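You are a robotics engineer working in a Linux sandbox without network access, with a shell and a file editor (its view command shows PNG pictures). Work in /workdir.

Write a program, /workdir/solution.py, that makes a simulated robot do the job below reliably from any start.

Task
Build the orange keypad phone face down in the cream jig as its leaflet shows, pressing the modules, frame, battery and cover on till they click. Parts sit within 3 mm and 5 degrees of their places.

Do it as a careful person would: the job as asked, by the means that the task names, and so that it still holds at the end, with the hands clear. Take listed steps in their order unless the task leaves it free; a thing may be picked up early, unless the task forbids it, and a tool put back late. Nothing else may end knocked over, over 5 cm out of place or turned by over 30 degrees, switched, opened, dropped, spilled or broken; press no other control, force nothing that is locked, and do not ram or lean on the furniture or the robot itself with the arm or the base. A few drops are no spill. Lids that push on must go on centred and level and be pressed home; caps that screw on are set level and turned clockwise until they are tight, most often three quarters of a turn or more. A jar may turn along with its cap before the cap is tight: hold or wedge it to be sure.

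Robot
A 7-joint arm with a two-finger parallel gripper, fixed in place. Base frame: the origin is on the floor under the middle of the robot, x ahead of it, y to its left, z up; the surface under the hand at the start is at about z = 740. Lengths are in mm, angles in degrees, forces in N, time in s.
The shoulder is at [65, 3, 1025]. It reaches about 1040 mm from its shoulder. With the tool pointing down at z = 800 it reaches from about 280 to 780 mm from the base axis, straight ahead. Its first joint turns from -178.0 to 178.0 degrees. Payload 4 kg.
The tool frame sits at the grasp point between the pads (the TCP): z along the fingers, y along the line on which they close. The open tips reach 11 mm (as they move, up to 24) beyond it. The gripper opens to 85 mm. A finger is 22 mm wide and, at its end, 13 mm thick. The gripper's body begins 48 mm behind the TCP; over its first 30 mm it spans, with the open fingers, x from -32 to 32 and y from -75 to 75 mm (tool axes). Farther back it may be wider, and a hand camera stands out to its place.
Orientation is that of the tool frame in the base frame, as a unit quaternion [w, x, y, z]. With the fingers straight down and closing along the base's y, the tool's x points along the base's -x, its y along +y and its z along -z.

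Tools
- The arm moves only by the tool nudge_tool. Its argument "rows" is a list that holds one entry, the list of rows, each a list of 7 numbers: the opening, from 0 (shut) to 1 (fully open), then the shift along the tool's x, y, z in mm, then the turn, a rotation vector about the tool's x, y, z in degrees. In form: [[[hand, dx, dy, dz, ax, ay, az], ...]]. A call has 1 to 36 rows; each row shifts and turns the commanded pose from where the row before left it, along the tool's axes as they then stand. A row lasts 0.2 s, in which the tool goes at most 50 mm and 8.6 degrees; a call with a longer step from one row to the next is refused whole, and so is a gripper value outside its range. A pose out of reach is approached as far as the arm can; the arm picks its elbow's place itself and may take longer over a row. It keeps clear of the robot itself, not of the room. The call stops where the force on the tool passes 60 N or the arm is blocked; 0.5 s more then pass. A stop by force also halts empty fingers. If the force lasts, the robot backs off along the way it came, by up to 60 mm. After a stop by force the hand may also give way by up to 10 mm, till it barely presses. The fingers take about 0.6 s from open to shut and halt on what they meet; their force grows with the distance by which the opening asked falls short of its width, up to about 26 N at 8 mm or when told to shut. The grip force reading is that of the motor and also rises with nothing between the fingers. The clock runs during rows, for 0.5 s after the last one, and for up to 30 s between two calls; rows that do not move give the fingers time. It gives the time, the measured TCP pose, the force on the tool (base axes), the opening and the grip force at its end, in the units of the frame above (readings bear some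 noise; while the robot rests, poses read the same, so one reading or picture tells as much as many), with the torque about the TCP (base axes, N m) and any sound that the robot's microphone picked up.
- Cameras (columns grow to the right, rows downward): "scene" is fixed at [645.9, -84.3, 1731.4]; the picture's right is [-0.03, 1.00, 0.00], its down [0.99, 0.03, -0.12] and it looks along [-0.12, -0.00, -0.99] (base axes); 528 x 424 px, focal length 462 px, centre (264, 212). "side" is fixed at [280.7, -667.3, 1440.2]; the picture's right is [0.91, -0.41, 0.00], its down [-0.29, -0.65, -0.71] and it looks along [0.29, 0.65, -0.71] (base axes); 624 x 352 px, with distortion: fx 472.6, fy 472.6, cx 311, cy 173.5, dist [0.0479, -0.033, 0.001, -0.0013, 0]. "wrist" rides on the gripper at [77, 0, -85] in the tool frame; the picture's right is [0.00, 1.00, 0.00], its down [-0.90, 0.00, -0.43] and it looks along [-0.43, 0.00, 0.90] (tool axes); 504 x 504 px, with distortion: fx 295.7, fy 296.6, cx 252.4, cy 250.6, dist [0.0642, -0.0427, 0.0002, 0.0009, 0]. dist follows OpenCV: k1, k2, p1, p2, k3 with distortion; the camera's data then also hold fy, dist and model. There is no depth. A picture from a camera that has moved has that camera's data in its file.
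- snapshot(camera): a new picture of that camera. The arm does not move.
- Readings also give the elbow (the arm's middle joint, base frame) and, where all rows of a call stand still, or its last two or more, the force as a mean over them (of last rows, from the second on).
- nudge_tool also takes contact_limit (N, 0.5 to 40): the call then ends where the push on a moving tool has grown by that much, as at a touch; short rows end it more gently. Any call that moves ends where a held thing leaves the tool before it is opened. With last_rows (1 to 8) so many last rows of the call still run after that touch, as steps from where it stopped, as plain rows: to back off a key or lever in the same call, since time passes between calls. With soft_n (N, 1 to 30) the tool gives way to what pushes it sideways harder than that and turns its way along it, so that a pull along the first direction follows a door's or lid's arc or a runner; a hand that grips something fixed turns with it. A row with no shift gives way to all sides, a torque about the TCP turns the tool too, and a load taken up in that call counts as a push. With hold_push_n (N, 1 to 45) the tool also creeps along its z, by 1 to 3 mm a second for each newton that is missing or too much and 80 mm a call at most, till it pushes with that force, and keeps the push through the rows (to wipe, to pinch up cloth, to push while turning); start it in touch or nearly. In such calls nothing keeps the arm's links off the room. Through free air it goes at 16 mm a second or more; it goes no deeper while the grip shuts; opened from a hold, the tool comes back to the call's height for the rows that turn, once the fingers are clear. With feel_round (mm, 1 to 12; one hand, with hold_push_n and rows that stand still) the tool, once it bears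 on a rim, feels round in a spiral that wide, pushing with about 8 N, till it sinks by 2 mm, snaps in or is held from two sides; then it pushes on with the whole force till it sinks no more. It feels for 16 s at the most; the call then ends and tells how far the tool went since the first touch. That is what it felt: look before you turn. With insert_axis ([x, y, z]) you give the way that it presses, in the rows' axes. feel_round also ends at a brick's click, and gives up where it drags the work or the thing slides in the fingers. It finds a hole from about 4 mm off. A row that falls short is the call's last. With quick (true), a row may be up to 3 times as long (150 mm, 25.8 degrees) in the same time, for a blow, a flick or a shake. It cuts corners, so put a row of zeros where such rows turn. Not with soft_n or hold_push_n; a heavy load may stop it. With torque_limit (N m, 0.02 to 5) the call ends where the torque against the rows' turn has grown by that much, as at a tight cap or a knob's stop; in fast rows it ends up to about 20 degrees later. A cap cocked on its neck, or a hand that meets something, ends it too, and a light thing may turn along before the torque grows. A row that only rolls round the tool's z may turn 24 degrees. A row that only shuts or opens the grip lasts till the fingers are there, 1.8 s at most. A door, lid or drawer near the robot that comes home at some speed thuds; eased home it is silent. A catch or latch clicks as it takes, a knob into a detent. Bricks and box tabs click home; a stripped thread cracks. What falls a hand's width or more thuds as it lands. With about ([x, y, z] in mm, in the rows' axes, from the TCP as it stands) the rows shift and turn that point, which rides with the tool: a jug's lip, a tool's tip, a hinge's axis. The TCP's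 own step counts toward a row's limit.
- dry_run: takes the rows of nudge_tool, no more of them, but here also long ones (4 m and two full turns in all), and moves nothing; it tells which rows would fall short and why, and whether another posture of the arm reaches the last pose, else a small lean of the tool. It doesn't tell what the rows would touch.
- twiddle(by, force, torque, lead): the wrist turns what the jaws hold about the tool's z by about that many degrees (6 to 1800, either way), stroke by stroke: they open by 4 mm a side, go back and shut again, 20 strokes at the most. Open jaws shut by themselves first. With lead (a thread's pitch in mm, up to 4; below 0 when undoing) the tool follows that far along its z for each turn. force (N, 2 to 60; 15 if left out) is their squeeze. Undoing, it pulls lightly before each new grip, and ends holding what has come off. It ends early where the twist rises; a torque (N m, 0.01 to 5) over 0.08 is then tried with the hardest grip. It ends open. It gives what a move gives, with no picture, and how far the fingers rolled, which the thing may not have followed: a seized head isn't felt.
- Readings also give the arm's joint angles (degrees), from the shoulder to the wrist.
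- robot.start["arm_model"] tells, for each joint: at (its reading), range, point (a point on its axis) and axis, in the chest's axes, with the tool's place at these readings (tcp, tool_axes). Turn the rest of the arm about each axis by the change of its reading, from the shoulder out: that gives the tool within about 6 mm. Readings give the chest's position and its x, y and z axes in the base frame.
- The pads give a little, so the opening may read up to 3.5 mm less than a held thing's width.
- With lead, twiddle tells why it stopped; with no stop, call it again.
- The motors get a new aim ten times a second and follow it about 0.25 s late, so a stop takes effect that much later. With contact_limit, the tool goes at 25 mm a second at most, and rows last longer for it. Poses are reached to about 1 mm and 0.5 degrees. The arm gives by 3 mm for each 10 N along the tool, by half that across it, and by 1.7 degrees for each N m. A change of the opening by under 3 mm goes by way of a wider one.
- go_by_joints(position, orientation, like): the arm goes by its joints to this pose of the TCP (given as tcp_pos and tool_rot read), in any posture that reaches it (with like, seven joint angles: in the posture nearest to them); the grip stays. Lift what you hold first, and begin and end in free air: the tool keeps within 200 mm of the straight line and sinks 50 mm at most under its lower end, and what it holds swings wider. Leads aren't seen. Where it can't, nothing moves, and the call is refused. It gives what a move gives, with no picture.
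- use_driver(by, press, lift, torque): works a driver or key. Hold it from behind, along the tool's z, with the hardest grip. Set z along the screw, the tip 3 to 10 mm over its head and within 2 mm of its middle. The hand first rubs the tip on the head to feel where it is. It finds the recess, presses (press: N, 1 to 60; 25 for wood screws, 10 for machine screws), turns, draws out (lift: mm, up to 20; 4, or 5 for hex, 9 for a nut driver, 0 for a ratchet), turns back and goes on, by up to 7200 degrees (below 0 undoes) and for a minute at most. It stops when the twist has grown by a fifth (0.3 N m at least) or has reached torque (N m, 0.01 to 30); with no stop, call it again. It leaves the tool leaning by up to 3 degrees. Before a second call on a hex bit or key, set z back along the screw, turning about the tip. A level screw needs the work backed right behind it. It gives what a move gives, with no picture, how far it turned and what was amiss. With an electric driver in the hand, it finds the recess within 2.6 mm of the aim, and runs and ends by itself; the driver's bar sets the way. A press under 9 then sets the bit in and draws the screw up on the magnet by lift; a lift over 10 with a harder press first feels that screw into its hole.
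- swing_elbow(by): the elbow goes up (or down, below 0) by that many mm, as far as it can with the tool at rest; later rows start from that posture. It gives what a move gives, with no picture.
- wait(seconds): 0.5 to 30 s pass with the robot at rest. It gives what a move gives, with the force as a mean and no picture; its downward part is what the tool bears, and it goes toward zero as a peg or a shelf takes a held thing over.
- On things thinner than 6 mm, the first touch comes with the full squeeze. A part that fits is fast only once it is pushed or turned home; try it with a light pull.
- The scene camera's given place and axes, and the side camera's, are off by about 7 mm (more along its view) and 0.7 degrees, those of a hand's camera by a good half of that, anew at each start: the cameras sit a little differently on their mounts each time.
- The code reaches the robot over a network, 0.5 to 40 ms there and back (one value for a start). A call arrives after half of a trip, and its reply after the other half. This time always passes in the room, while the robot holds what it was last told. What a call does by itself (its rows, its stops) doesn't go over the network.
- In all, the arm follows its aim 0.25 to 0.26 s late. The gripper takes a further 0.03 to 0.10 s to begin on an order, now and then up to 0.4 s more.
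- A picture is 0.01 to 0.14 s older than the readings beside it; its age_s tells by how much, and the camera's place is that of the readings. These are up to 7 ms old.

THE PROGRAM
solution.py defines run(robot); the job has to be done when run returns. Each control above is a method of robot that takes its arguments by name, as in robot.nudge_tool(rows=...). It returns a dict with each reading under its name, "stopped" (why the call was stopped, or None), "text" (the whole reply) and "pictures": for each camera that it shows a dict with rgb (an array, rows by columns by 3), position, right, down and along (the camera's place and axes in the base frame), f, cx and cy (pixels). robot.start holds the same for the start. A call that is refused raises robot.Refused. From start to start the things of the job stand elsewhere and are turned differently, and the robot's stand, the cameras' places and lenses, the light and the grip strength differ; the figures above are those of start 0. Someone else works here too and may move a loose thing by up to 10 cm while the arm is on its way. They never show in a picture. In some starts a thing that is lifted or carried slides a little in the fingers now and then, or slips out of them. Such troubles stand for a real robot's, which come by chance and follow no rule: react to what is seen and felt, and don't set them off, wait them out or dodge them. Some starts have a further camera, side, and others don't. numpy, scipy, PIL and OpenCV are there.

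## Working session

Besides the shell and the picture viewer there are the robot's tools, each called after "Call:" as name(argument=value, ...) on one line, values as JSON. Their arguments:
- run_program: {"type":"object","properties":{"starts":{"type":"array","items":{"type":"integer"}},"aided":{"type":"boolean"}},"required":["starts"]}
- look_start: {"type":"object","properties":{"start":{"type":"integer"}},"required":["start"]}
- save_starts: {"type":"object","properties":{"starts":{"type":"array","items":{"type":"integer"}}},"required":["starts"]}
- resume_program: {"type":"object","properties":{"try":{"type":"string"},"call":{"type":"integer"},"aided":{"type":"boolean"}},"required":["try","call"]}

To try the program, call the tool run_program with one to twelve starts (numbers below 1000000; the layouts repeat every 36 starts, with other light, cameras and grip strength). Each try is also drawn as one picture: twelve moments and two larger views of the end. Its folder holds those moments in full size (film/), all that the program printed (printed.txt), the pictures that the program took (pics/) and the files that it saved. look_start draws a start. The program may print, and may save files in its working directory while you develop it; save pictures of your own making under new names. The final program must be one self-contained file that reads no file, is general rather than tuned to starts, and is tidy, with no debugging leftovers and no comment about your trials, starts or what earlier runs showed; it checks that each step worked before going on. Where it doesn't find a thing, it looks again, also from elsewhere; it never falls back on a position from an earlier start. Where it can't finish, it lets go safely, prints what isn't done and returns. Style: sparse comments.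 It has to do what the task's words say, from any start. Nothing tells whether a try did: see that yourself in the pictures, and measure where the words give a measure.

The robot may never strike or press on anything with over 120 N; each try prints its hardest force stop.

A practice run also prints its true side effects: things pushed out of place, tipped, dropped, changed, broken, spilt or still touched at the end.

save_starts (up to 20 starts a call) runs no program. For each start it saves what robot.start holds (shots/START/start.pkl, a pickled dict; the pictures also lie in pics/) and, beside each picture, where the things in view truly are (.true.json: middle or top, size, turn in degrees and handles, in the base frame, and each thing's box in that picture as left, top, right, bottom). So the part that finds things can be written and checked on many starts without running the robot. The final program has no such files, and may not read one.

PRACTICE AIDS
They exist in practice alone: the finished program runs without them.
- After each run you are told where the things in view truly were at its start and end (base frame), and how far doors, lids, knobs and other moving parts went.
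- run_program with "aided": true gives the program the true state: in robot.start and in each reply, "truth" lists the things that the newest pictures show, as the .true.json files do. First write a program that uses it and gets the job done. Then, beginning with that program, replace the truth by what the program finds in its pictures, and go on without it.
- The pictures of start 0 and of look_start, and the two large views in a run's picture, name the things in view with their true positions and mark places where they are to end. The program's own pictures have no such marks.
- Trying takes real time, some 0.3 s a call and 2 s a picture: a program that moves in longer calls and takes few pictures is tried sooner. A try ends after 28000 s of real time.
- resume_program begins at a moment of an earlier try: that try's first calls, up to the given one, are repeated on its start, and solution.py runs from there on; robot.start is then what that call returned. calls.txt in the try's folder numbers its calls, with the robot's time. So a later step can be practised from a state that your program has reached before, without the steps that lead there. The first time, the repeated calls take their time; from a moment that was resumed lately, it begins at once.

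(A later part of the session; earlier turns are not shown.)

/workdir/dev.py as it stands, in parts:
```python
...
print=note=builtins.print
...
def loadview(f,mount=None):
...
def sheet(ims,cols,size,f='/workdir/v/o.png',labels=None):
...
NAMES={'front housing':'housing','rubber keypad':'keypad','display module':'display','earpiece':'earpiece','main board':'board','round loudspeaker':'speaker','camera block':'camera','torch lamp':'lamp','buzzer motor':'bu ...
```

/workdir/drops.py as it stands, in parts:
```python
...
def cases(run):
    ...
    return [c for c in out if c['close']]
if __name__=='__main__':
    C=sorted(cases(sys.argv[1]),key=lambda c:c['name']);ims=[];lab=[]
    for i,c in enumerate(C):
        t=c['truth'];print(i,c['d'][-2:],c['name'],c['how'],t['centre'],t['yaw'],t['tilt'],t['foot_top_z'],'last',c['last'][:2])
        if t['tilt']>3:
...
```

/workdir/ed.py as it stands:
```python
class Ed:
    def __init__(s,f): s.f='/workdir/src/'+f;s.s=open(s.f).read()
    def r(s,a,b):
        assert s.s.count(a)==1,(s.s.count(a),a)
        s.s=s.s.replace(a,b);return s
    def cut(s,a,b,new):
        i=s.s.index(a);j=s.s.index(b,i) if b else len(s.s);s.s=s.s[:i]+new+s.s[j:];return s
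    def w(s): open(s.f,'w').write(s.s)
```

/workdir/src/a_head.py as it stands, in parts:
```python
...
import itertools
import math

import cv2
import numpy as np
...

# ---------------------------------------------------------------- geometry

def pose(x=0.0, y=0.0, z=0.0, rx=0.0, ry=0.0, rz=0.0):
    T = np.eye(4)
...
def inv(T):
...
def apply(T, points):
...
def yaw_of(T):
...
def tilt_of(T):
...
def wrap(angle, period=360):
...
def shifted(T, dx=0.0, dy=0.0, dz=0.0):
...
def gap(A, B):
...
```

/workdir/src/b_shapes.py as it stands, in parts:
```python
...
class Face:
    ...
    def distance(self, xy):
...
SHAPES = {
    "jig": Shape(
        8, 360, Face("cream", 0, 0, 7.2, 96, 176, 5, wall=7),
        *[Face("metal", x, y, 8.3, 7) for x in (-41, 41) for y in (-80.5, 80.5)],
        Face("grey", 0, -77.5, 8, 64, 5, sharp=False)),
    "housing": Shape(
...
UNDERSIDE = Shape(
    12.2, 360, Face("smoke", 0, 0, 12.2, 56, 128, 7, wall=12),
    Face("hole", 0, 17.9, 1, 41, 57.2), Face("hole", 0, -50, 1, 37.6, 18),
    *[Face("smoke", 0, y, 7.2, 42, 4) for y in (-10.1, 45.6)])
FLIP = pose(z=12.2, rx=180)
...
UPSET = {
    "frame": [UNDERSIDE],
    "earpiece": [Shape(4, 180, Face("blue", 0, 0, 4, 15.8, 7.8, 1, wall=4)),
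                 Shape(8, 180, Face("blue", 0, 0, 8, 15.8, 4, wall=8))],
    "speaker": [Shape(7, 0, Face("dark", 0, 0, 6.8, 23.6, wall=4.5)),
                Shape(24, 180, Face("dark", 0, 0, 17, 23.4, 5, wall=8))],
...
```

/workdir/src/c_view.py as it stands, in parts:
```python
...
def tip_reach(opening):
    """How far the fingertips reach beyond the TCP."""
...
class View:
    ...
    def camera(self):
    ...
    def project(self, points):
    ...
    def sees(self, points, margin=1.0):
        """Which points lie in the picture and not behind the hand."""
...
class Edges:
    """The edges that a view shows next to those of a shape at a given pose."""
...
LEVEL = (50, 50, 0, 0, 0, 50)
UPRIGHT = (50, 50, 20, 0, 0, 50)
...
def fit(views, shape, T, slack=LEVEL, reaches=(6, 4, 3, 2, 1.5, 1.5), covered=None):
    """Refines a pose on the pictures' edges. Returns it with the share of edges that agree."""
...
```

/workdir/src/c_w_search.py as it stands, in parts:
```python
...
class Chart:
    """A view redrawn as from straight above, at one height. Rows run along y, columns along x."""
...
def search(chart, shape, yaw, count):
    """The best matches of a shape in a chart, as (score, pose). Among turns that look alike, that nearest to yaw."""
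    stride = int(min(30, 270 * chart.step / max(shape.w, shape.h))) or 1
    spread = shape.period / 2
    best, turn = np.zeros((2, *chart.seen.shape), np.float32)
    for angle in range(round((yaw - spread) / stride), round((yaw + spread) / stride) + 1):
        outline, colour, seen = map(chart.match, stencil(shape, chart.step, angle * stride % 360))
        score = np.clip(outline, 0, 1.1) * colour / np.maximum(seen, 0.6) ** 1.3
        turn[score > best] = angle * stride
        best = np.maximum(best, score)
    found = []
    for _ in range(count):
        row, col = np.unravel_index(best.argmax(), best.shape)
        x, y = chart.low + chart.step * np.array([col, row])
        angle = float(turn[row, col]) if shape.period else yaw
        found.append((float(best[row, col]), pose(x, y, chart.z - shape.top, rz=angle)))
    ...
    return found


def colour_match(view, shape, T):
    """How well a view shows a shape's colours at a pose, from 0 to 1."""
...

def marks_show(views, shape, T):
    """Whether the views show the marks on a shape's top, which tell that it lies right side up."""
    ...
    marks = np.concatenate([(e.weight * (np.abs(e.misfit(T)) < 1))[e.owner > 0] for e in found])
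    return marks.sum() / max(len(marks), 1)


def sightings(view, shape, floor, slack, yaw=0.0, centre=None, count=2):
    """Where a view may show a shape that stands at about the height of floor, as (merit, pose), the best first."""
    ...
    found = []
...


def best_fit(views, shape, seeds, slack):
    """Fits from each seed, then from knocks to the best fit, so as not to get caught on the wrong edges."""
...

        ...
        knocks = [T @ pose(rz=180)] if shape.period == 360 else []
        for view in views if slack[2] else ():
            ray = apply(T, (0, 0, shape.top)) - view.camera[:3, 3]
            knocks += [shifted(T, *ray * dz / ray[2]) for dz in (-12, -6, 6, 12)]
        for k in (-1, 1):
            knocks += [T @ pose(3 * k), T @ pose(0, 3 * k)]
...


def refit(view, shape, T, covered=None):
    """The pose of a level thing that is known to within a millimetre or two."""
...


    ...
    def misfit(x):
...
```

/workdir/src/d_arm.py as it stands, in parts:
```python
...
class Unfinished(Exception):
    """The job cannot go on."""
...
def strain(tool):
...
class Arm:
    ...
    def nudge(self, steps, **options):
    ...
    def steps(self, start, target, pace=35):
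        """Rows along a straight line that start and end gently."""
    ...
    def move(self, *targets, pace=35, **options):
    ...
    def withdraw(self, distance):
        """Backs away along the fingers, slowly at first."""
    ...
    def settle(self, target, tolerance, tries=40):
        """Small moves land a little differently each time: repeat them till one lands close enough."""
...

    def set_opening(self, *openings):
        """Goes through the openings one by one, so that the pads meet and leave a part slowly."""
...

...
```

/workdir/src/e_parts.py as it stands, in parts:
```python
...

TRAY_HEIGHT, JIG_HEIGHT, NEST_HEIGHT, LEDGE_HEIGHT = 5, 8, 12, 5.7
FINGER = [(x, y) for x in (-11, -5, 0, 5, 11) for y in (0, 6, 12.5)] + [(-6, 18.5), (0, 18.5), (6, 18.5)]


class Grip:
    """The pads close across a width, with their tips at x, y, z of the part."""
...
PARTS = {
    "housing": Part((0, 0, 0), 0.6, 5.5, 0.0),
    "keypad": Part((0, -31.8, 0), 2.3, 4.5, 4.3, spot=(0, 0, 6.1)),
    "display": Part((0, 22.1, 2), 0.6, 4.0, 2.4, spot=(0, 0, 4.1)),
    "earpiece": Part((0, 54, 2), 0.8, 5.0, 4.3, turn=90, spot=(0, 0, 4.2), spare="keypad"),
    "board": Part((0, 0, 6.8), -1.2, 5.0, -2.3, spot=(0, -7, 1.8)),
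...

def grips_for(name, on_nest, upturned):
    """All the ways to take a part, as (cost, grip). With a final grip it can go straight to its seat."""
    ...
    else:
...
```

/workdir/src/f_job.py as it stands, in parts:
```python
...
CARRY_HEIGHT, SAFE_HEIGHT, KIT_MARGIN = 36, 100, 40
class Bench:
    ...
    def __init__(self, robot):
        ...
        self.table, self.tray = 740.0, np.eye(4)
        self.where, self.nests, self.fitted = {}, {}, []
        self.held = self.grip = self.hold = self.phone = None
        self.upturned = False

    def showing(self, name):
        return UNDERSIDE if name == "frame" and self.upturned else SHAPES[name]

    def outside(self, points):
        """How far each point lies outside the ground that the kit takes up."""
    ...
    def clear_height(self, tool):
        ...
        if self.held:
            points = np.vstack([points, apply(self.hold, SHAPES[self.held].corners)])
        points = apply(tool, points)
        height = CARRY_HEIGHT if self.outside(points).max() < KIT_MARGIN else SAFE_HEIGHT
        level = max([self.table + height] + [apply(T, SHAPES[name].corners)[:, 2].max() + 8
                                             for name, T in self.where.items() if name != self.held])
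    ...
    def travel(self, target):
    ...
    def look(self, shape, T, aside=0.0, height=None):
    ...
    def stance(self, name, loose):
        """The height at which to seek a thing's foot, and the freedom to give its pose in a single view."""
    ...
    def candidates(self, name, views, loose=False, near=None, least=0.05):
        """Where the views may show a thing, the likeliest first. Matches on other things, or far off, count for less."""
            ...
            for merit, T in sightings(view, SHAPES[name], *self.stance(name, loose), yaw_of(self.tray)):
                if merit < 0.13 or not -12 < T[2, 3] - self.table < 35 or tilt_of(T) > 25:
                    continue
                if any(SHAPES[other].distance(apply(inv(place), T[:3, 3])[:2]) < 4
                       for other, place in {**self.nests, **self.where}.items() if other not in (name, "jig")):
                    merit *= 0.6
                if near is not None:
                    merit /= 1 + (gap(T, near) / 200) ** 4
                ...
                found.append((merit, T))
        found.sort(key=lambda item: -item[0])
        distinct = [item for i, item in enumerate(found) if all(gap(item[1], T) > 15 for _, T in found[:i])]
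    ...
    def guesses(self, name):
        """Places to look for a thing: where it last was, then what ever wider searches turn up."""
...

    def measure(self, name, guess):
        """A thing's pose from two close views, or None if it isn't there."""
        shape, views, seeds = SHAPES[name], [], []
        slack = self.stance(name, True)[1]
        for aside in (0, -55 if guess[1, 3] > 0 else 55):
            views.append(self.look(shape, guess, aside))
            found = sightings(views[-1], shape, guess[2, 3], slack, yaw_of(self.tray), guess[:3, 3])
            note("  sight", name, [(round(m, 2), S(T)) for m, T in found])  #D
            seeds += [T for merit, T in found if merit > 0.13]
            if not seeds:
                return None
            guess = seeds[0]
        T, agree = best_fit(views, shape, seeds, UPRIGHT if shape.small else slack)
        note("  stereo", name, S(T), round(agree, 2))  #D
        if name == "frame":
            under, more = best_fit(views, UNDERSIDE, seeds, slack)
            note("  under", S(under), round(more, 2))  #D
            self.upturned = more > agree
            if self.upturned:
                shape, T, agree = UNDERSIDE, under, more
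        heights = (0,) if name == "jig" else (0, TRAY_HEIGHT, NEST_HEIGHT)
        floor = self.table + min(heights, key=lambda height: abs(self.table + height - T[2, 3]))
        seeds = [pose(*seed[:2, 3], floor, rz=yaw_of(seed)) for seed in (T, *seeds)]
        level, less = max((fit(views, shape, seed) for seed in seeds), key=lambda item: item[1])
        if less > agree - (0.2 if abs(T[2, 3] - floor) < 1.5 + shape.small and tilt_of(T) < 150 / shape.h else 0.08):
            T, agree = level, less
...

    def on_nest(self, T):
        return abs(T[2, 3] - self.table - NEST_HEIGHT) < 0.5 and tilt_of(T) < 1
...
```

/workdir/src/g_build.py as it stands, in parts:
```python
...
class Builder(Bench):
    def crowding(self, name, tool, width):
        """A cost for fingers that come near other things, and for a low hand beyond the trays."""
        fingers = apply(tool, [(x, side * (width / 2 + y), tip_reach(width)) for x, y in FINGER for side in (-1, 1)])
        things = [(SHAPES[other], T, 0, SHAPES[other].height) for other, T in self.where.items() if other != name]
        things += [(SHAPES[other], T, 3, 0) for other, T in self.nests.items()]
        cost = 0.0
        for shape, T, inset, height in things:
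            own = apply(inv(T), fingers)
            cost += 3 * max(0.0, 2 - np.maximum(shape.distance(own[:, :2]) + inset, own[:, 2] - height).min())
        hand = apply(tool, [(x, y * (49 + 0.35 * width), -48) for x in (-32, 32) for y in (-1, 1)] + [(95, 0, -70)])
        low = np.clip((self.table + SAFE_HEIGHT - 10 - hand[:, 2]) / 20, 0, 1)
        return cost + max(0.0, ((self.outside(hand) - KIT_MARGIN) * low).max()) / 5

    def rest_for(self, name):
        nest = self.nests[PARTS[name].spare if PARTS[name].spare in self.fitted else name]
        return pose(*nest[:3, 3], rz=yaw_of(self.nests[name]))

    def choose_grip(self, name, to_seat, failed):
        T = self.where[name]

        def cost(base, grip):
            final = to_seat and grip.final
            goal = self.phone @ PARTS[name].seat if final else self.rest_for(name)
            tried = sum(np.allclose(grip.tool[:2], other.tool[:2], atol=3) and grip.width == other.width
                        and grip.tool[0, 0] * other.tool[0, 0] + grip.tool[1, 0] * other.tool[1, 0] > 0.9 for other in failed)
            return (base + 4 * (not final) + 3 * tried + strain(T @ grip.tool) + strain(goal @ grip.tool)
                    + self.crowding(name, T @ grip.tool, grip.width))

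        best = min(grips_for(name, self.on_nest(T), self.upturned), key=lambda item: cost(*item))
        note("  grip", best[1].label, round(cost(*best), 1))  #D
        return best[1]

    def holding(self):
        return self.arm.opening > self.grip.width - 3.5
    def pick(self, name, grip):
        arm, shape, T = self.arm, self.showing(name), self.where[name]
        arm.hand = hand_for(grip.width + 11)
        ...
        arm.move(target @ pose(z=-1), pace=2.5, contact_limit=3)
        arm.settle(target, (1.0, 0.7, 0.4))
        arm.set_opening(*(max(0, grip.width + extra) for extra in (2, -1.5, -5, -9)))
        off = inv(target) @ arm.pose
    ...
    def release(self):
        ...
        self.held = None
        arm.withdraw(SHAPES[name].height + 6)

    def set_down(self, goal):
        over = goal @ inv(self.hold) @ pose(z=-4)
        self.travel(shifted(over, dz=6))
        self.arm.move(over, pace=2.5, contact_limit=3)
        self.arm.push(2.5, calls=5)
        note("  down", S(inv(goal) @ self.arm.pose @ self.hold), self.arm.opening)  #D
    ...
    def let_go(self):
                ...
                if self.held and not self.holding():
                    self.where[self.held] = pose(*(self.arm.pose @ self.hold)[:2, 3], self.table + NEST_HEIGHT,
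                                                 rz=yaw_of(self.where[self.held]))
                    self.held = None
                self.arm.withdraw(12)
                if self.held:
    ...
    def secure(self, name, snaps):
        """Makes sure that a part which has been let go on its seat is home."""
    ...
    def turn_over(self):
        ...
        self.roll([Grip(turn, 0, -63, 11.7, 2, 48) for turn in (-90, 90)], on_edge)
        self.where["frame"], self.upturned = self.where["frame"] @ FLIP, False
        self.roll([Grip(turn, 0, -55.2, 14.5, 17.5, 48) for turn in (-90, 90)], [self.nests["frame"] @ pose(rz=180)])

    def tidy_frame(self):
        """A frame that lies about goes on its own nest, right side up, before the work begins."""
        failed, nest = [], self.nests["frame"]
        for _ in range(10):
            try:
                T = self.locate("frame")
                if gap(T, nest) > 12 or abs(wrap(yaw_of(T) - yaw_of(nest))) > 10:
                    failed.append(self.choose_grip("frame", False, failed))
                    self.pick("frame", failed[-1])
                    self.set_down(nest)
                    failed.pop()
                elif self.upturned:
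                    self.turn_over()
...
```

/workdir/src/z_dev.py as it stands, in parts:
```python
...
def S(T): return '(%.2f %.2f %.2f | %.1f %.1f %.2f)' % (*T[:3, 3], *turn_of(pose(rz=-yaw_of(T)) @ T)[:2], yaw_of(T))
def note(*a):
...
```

View /workdir/v/o.png

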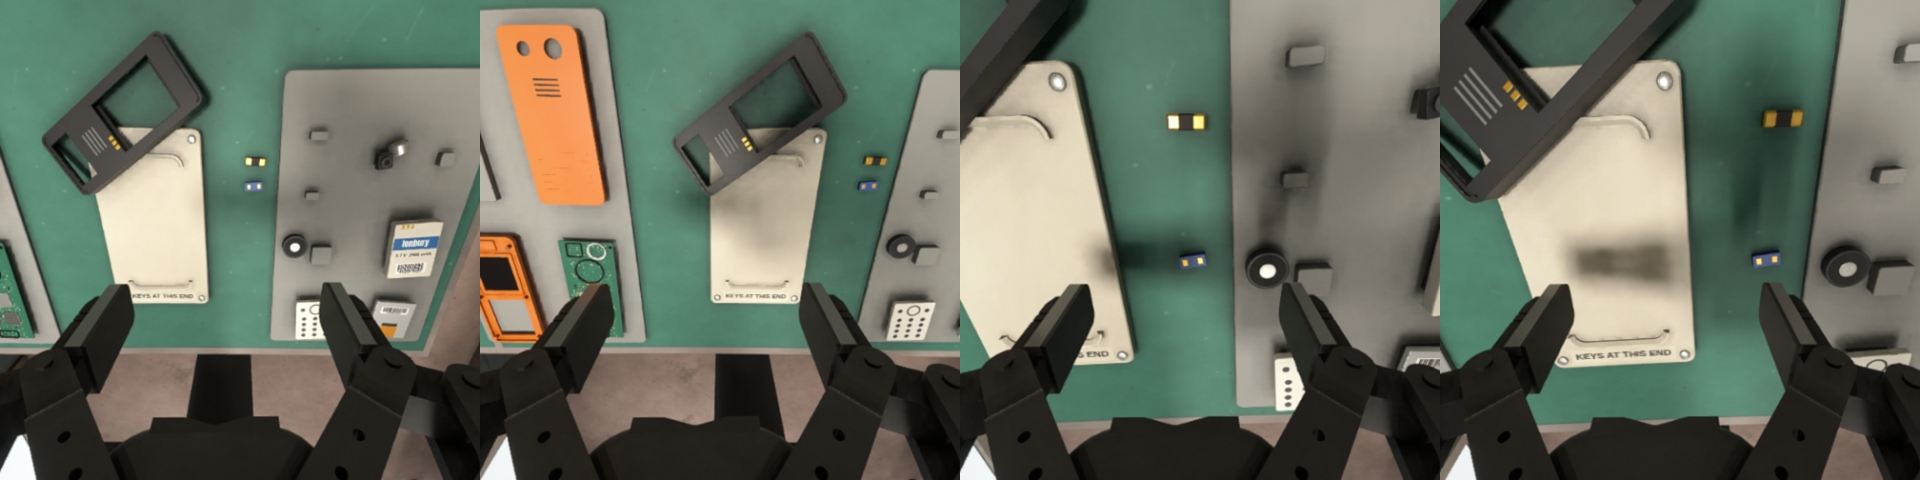

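```bash
cd /workdir && python - <<'E'
from ed import Ed
Ed('c_w_search.py').r('''    return marks.sum() / max(len(marks), 1)
''','''    note("  marks", round(marks.sum() / max(len(marks), 1), 2))  #D
    return marks.sum() > 0.45 * len(marks)
''').r('''def best_fit(views, shape, seeds, slack):''','''def along_sight(view, shape, T, dz):
    """The pose, higher by dz, that has a shape at the same place in the picture."""
    ray = apply(T, (0, 0, shape.top)) - view.camera[:3, 3]
    return shifted(T, *ray * dz / ray[2])


def best_fit(views, shape, seeds, slack):''').r('''        for view in views if slack[2] else ():
            ray = apply(T, (0, 0, shape.top)) - view.camera[:3, 3]
            knocks += [shifted(T, *ray * dz / ray[2]) for dz in (-12, -6, 6, 12)]
''','''        if slack[2]:
            knocks += [along_sight(view, shape, T, dz) for view in views for dz in (-12, -6, 6, 12)]
''').r('''def refit(''','''def stereo_fit(views, shape, sighted, slack, floors):
    """A pose from (view, pose) sightings. A thing is taken to lie flat on a floor unless another pose fits better."""
    T, agree = best_fit(views, shape, [seed for _, seed in sighted], slack)
    seeds = [along_sight(view, shape, pose(*seed[:3, 3], rz=yaw_of(seed)), floor - seed[2, 3])
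             for floor in floors for view, seed in [(views[0], T), *sighted]]
    level, less = max((fit(views, shape, seed) for seed in seeds), key=lambda item: item[1])
    alike = abs(T[2, 3] - level[2, 3]) < 1.5 + shape.small and tilt_of(T) < 150 / shape.h
    note("  stereo", S(T), round(agree, 2), S(level), round(less, 2))  #D
    if less > agree - (0.2 if alike else 0.08) or T[2, 3] < min(floors) - 2:
        return level, less
    return T, agree


def refit(''').w()

e=Ed('f_job.py')
e.r('''        self.where, self.nests, self.fitted = {}, {}, []
        self.held = self.grip = self.hold = self.phone = None
        self.upturned = False

    def showing(self, name):
        return UNDERSIDE if name == "frame" and self.upturned else SHAPES[name]
''','''        self.where, self.showing, self.nests, self.fitted = {}, dict(SHAPES), {}, []
        self.held = self.grip = self.hold = self.phone = None

    def upset(self, name):
        return self.showing[name] is not SHAPES[name]

    def clearance(self, name, points):
        """How far points keep from the nests and from the things other than the named one. Below 0 inside them."""
        solids = [(self.showing[other], T, 1, self.showing[other].top) for other, T in self.where.items() if other != name]
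        solids += [(SHAPES[other], T, NEST_SCALE, 0) for other, T in self.nests.items()]
        room = np.full(len(points), np.inf)
        for shape, T, scale, height in solids:
            own = apply(inv(T), points)
            room = np.minimum(room, np.maximum(scale * shape.distance(own[:, :2] / scale), own[:, 2] - height))
        return room

    def buried(self, name, T):
        """Whether a small part would lie inside something else, whose own features must have passed for it."""
        return SHAPES[name].small and self.clearance(name, [T[:3, 3]])[0] < -3.5
''').r('''apply(self.hold, SHAPES[self.held].corners)''','''apply(self.hold, self.showing[self.held].corners)''')
e.r('''[apply(T, SHAPES[name].corners)[:, 2].max() + 8''','''[apply(T, self.showing[name].corners)[:, 2].max() + 8''')
e.cut('''        found = []
        for view in views:
            for merit, T in sightings(view, SHAPES[name], *self.stance''','''                if merit < 0.13''','''        found, shapes = [], [SHAPES[name], *(UPSET[name] if loose and SHAPES[name].small else ())]
        for view, shape in itertools.product(views, shapes):
            for merit, T in sightings(view, shape, *self.stance(name, loose), yaw_of(self.tray), count=2 + loose):
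''')
e.r('''                if any(SHAPES[other].distance(apply(inv(place), T[:3, 3])[:2]) < 4
                       for other, place in {**self.nests, **self.where}.items() if other not in (name, "jig")):
                    merit *= 0.6
''','''                if any(SHAPES[other].distance(apply(inv(place), T[:3, 3])[:2]) < (0 if shape.small else 4)
                       for other, place in {**self.nests, **self.where}.items() if other not in (name, "jig")):
                    merit *= 0.6
''')
e.cut('    def measure(','    def on_nest(','''    def measure(self, name, guess):
        """From two close views: the shape that a thing shows, and its pose. None if it isn't there."""
        upright, views = SHAPES[name], []
        sighted = {shape: [] for shape in (upright, *UPSET.get(name, ()))}
        slack = self.stance(name, True)[1]
        for aside in (0, -55 if guess[1, 3] > 0 else 55):
            view = self.look(upright, guess, aside)
            found = [(merit, shape, T) for shape in sighted
                     for merit, T in sightings(view, shape, guess[2, 3], slack, yaw_of(self.tray), guess[:3, 3]) if merit > 0.13]
            note("  sight", name, [(round(m, 2), S(T)) for m, _, T in found])  #D
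            if not found and not views:
                return None
            views.append(view)
            for merit, shape, T in sorted(found, key=lambda item: item[0]):
                guess = T
                for other in [shape] if upright.small else sighted:
                    sighted[other].append((view, T))
        floors = [self.table + height for height in ((0,) if name == "jig" else FLOORS)]
        results = []
        for shape, seen in sighted.items():
            for place in {(round(T[0, 3] / 1e9), 0) for _, T in seen}:
                pass
        return results

''')
e.w()
E
grep -n "def measure" -A32 src/f_job.py | head -5
```

```text
123:    def measure(self, name, guess):
124-        """From two close views: the shape that a thing shows, and its pose. None if it isn't there."""
125-        upright, views = SHAPES[name], []
126-        sighted = {shape: [] for shape in (upright, *UPSET.get(name, ()))}
127-        slack = self.stance(name, True)[1]
```

```bash
cd /workdir && python - <<'E'
from ed import Ed
Ed('c_w_search.py').cut('def marks_show(','def sightings(','''def marks_shown(views, shape, T):
    """The share of the marks within a shape's outline that the views show clearly."""
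    found = [Edges(view, shape, T, 2) for view in views]
    marks = np.concatenate([(e.weight * (np.abs(e.misfit(T)) < 1))[e.owner > 0] for e in found])
    return marks.sum() / max(len(marks), 1)


''').w()
e=Ed('f_job.py')
e.cut('    def measure(','    def on_nest(','''    def measure(self, name, guess):
        """From two close views: the shape that a thing shows, and its pose. None if it isn't there."""
        upright, views, found, results = SHAPES[name], [], [], []
        shapes, slack = [upright, *UPSET.get(name, ())], self.stance(name, True)[1]
        for aside in (0, -55 if guess[1, 3] > 0 else 55):
            views.append(self.look(upright, guess, aside))
            found += [(merit / (1 + (gap(T, guess) / (upright.h + 10)) ** 2), shape, views[-1], T) for shape in shapes
                      for merit, T in sightings(views[-1], shape, guess[2, 3], slack, yaw_of(self.tray), guess[:3, 3])
                      if merit > 0.13]
            if not found:
                return None
            guess = max(found, key=first)[-1]
        floors = [self.table + height for height in ((0,) if name == "jig" else FLOORS)]
        for shape in shapes:
            sighted = [(view, T) for _, seen, view, T in found
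                       if gap(T, guess) < upright.h / 2 + 6 and (seen is shape or not upright.small)]
            if not sighted:
                continue
            T, agree = stereo_fit(views, shape, sighted, UPRIGHT if upright.small else slack, floors)
            colour = max(colour_match(view, shape, T) for view in views)
            marks = marks_shown(views, shape, T) if upright.small and shape is upright else 0
            note("  measured", name, shapes.index(shape), S(T), round(agree, 2), round(colour, 2), round(marks, 2), self.buried(name, T))  #D
            sure = agree > {SHAPES["frame"]: 0.66, UNDERSIDE: 0.6}.get(shape, 0.5) and colour > 0.3
            if sure and T[2, 3] < self.table + 40 and not self.buried(name, T):
                results.append((agree * colour * (1 + marks), shape, T))
        return max(results, key=first)[1:] if results else None

    def locate(self, name):
        for guess in self.guesses(name):
            result = self.measure(name, guess)
            if result:
                self.showing[name], T = result
                self.where[name] = T
                if name in self.nests and gap(T, self.nests[name]) < 5 and self.on_nest(T) and name not in self.handled:
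                    self.nests[name] = T
                note("  located", name, self.upset(name), S(T))  #D
                return T
        raise Unfinished(f"the {name} is nowhere to be seen")

''')
e.r('''        self.where, self.showing, self.nests, self.fitted = {}, dict(SHAPES), {}, []
''','''        self.where, self.showing, self.nests, self.handled, self.fitted = {}, dict(SHAPES), {}, set(), []
''')
e.r('found.sort(key=lambda item: -item[0])','found.sort(key=first, reverse=True)')
e.w()
Ed('a_head.py').r('import math\n','import math\nimport operator\n').r('''

# ---------------------------------------------------------------- geometry''','''
first = operator.itemgetter(0)


# ---------------------------------------------------------------- geometry''').w()
e=Ed('e_parts.py')
e.r('''TRAY_HEIGHT, JIG_HEIGHT, NEST_HEIGHT, LEDGE_HEIGHT = 5, 8, 12, 5.7
''','''TRAY_HEIGHT, JIG_HEIGHT, NEST_HEIGHT, LEDGE_HEIGHT = 5, 8, 12, 5.7
FLOORS = (0, TRAY_HEIGHT, NEST_HEIGHT)
NEST_SCALE = 0.74
''')
e.cut('def grips_for(',None,'''def fingertips(tool, width):
    """Points on the fingers' ends, over the way that they go as they close on that width."""
    return apply(tool, [(x, side * (width / 2 + y), tip_reach(width)) for x, y in FINGER for side in (-1, 1)])


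def grips_for(name, shape, T, floor):
    """All the ways to take a part that lies at T, as (cost, grip). With a final grip it can go straight to its seat."""
    part, ways = PARTS[name], []
    if shape.long:
        ways += [(abs(y) / 20 + turn / 180, turn, 0, y, shape.w, not turn and (not y or name in ("frame", "cover")))
                 for y in (-38, -20, 0, 20, 38) for turn in (0, 180)]
    else:
        ways += [(1, turn, 0, 0, shape.h if turn % 180 and shape.period else shape.w, False)
                 for turn in range(-180, 180, 90 if shape.period else 30)]
        ways += [(0, part.turn, *part.offset, shape.h if part.turn == 90 else shape.w, True)] * (shape is SHAPES[name])
    if shape is SHAPES["frame"]:
        ways += [(3, turn, 0, -55.2, 17.5, False) for turn in (-90, 90)]
        ways += [(5, turn, x, -10, 7.5, False) for x in (-24.2, 24.2) for turn in (0, 180)]
    for (cost, turn, x, y, width, final), lean in itertools.product(ways, (0, -4, 4, -8, 8, -12, 12)):
        tips = LEDGE_HEIGHT + 0.3 + 0.2 * abs(lean) if name == "frame" and width < shape.w else part.tips
        dip = max(0.0, floor + 0.3 - fingertips(T @ Grip(turn, x, y, tips, width, lean).tool, width)[:, 2].min())
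        final = final and shape is SHAPES[name] and not lean and dip < 0.2
        yield cost + abs(lean) / 3 + dip * (0.5 if name == "frame" else 3), Grip(turn, x, y, tips + dip, width, lean, final)
''')
e.w()

e=Ed('g_build.py')
e.cut('    def crowding(','    def holding(','''    def crowding(self, name, tool, width):
        """A cost for fingers that come near other things, and for a low hand beyond the trays."""
        hand = apply(tool, [(x, y * (49 + 0.35 * width), -44) for x in (-32, 32) for y in (-1, 1)] + [(95, 0, -70)])
        low = np.clip((self.table + SAFE_HEIGHT - 10 - hand[:, 2]) / 15, 0, 1)
        cramped = np.maximum(0, 2 - self.clearance(name, fingertips(tool, width)))
        return 3 * (cramped.max() + cramped.mean()) + max(0.0, ((self.outside(hand) - KIT_MARGIN) * low).max()) / 4

    def rest_for(self, name):
        """Where to put a part down for a change of grip. An upset module goes where there is room to tip it over."""
        if self.upset(name) and SHAPES[name].small:
            return self.nests["housing"] @ pose(rz=90)
        nest = self.nests[PARTS[name].spare if PARTS[name].spare in self.fitted else name]
        return pose(*nest[:3, 3], rz=yaw_of(self.nests[name]))

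    def choose_grip(self, name, to_seat, failed):
        shape, T = self.showing[name], self.where[name]
        floor = self.table + TRAY_HEIGHT if self.on_nest(T) else apply(T, shape.corners)[:, 2].min()

        def cost(option):
            base, grip = option
            grip.final &= to_seat and (self.on_nest(T) or not shape.small)
            goal = self.phone @ PARTS[name].seat if grip.final else self.rest_for(name)
            tried = sum(np.allclose(grip.tool[:2], other.tool[:2], atol=3) and grip.width == other.width
                        and grip.tool[:2, 0] @ other.tool[:2, 0] > 0.9 for other in failed)
            return (base + 4 * (not grip.final) + 3 * tried + strain(T @ grip.tool) + strain(goal @ grip.tool)
                    + self.crowding(name, T @ grip.tool, grip.width))

        best = min(grips_for(name, shape, T, floor), key=cost)
        note("  grip", best[1].label, best[1].final, round(cost(best), 1))  #D
        return best[1]

''')
e.r('arm, shape, T = self.arm, self.showing(name), self.where[name]','arm, shape, T = self.arm, self.showing[name], self.where[name]')
e.r('''        arm.settle(target, (1.0, 0.7, 0.4))
        arm.set_opening(''','''        if grip.final or self.on_nest(T) and not self.upset(name):
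            arm.settle(target, (1.0, 0.7, 0.4))
        else:
            arm.settle(target @ pose(z=-1), (0.7, 0.7, 1.0))
            closing = (tip_reach(grip.width) - tip_reach(arm.opening)) * -target[2, 2]
            arm.sound(closing + 2, closing + 0.5)
        self.handled.add(name)
        arm.set_opening(''')
e.r('arm.withdraw(SHAPES[name].height + 6)','arm.withdraw(self.showing[name].height + 6)')
e.r('''        over = goal @ inv(self.hold) @ pose(z=-4)
        self.travel(''','''        over = goal @ inv(self.hold) @ pose(z=-4)
        lowest = fingertips(over, self.grip.width)[:, 2].min()
        over = shifted(over, dz=max(0.0, self.table + NEST_HEIGHT + 2.5 - lowest))
        self.travel(''')
e.r('''                    self.where[self.held] = pose(*(self.arm.pose @ self.hold)[:2, 3], self.table + NEST_HEIGHT,
                                                 rz=yaw_of(self.where[self.held]))
                    self.held = None
''','''                    start, end = self.where[self.held], self.arm.pose @ self.hold
                    midway = end + (start - end) * min(0.7, 70 / (gap(start, end) + 1))
                    self.where[self.held] = pose(*midway[:2, 3], self.table + NEST_HEIGHT / 2, rz=yaw_of(start))
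                    self.held = None
''')
e.r('''        self.where["frame"], self.upturned = self.where["frame"] @ FLIP, False
''','''        self.where["frame"], self.showing["frame"] = self.where["frame"] @ FLIP, SHAPES["frame"]
''').r('elif self.upturned:','elif self.upset("frame"):')
e.r('''    def tidy_frame(self):''','''    def tip_over(self, name):
        """Turns an upset module onto its next face. It is held by the pads' corners, with the hand leaning far over."""
        shape, rest, T = self.showing[name], self.rest_for(name), self.where[name]
        turned = wrap(yaw_of(T) - yaw_of(rest), shape.period) if shape.period else 0
        self.where[name] = pose(*T[:3, 3], rz=yaw_of(rest) + turned)
        self.pick(name, Grip(0, 0, 8, 9.9, shape.w, 60))
        self.set_down(rest @ pose(0, -3, shape.height / 2, rx=-80) @ pose(z=-shape.height / 2))
        self.where[name] = rest

    def on_rest(self, name):
        shape, rest, T = self.showing[name], self.rest_for(name), self.where[name]
        return gap(T, rest) < 14 and (not shape.period or abs(wrap(yaw_of(T) - yaw_of(rest), shape.period)) < 25)

    def tidy_frame(self):''')
e.r('''        for _ in range(10):
            try:
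                T, snaps = self.locate(name), self.arm.snaps
                if gap(T, self.phone @ PARTS[name].seat) < 2 and self.secure(name, snaps):
                    return
''','''        for _ in range(16):
            try:
                T, snaps = self.locate(name), self.arm.snaps
                if self.upset(name) and SHAPES[name].small and self.on_rest(name):
                    self.tip_over(name)
                    continue
                if not self.upset(name) and gap(T, self.phone @ PARTS[name].seat) < 2 and self.secure(name, snaps):
                    return
''')
e.w()
Ed('d_arm.py').r('''    def set_opening(''','''    def sound(self, depth, rise):
        """Sinks slowly, by depth or till it touches something, and then rises a little."""
        self.nudge(self.steps(self.aim, shifted(self.aim, dz=-depth), pace=0.5), contact_limit=1.5)
        note("  sound", self.stopped is not None, self.force, self.pose[2, 3])  #D
        self.move(shifted(self.aim, dz=rise), soft_n=30)

    def set_opening(''').w()
E
cat > t7.py <<'E'
from drops import *
class Fake(Bench):
    def __init__(s,views):
        s.table=740.;s.tray=pose(rz=-90);s.where={};s.showing=dict(SHAPES);s.nests={};s.views=list(views)
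    def look(s,*a,**k): return s.views.pop(0)
import builtins
note=lambda *a:None
import dev;dev.note=note
if __name__=='__main__':
  C=sorted(cases('027'),key=lambda c:c['name'])
  for i,c in enumerate(C):
    n=c['name'];V=[loadview(f) for f in c['close']];t=[x for x in V[-1].truth if NAMES.get(x['name'])==n][0];g=np.array(t['centre'])
    t0=time.time();r=Fake(V).measure(n,pose(g[0]+3,g[1]-3,746))
    # wide search
    H=[loadview(f) for f in c['high']];b=Fake([]);cands=b.candidates(n,H,True,pose(*c['last'][:3]));g0=c['truth']['centre']
    print(i,n[:4],t['tilt'],t['foot_top_z'][0],r and (([SHAPES[n]]+UPSET[n]).index(r[0]),r[1][:2,3]-g[:2],round(r[1][2,3],1),round(wrap(yaw_of(r[1])-t['yaw'],r[0].period or 1))),[round(gap(T,pose(*g0))) for T in cands],round(time.time()-t0,1))
E
python t7.py
```

```text
0 buzz 0 745.0 (0, array([0.1, 0. ]), np.float64(745.0), 2) [1, 213, 183] 7.2
1 buzz 0 745.0 (0, array([0.71, 0.23]), np.float64(745.0), 0) [1, 152, 123] 6.6
2 buzz 0 740.0 (0, array([0.04, 0.07]), np.float64(740.0), 1) [124, 96, 187] 9.6
3 buzz 180 745.0 (1, array([0.46, 0.46]), np.float64(745.0), 1) [171, 151, 145] 7.1
4 buzz 0 740.0 (0, array([ 0.46, -0.38]), np.float64(740.0), -1) [3, 156, 180] 6.8
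5 buzz 0 745.0 (0, array([0.54, 0.35]), np.float64(745.0), 1) [1, 175, 308] 4.7
6 buzz 0 752.0 (0, array([0.43, 0.11]), np.float64(752.0), -1) [4, 162, 163] 6.2
7 came 0 745.0 (0, array([ 0.46, -0.68]), np.float64(745.0), 0) [171, 1, 189] 4.1
8 came 90 745.0 (2, array([ 0.98, -1.12]), np.float64(745.0), 0) [194, 2, 229] 4.6
9 came 0 745.0 (0, array([0.72, 0.17]), np.float64(745.0), 0) [1, 93, 143] 6.2
10 came 180 745.0 (1, array([-0.4 ,  0.47]), np.float64(745.0), 1) [1, 188, 135] 5.2
11 came 0 752.0 (0, array([0.25, 0.31]), np.float64(752.0), 2) [9, 140, 139] 6.2
12 came 180 745.0 (1, array([-0.03,  0.24]), np.float64(745.0), 0) [1, 64, 20] 4.0
13 came 0 745.0 (0, array([0.4 , 0.55]), np.float64(745.0), 0) [2, 27, 80] 5.1
14 earp 0 745.0 (0, array([-0.4 , -0.16]), np.float64(745.0), 0) [0, 86, 113] 5.2
15 earp 49 744.0 None [3, 131, 152] 5.4
16 earp 90 745.0 (2, array([-0.23,  0.06]), np.float64(745.0), -1) [0, 110, 129] 4.8
17 earp 180 745.0 (1, array([-0.05,  0.24]), np.float64(745.0), 0) [1, 105, 30] 9.4
18 earp 0 740.0 (0, array([-0.1 , -0.32]), np.float64(740.0), 0) [4, 23, 154] 8.0
19 earp 0 752.0 (0, array([-0.05,  0.32]), np.float64(752.0), 1) [4, 110, 50] 9.0
20 earp 0 752.0 (0, array([ 0.  , -0.39]), np.float64(752.0), 0) [5, 110, 127] 10.1
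21 lamp 0 745.0 (0, array([-0.29, -0.57]), np.float64(745.0), 0) [1, 53, 80] 4.9
22 lamp 0 745.0 (0, array([-0.4 , -0.28]), np.float64(745.0), 0) [0, 171, 84] 3.3
23 lamp 0 745.0 (0, array([-0.4 , -0.49]), np.float64(745.0), 0) [0, 184, 138] 3.2
24 lamp 90 743.0 (2, array([ 1.06, -0.29]), np.float64(745.0), 1) [142, 65, 62] 3.8
25 lamp 0 752.0 (0, array([0.21, 0.13]), np.float64(752.0), 0) [1, 179, 122] 4.0
26 lamp 90 743.0 (2, array([1.83, 0.18]), np.float64(752.0), -2) [171, 112, 117] 4.5
27 lamp 180 745.0 (1, array([1.22, 0.59]), np.float64(747.5), 0) [2, 125, 204] 3.9
28 lamp 180 745.0 (1, array([0.79, 0.99]), np.float64(746.8), 0) [1, 129, 33] 3.3
29 spea 0 752.0 (0, array([ 0.01, -0.37]), np.float64(752.0), 0) [167, 151, 5] 4.6
30 spea 0 752.0 (0, array([ 0.08, -0.43]), np.float64(752.0), 0) [2, 46, 66] 2.8
31 spea 0 752.0 (0, array([-0.39,  0.11]), np.float64(752.0), 0) [4, 45, 87] 4.5
32 spea 180 745.0 (1, array([0.26, 0.14]), np.float64(745.0), 0) [1, 39, 243] 3.8
33 spea 90 735.0 (2, array([ 6.93, -1.21]), np.float64(745.0), 0) [295, 308, 319] 6.8
34 spea 0 745.0 (0, array([0.22, 0.42]), np.float64(745.0), 0) [1, 72, 60] 4.7
35 spea 0 752.0 (0, array([-0.11, -0.14]), np.float64(752.0), 0) [3, 218, 85] 5.2
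36 spea 0 745.0 (0, array([-0.28, -0.64]), np.float64(745.0), 0) [0, 64, 82] 3.3
```

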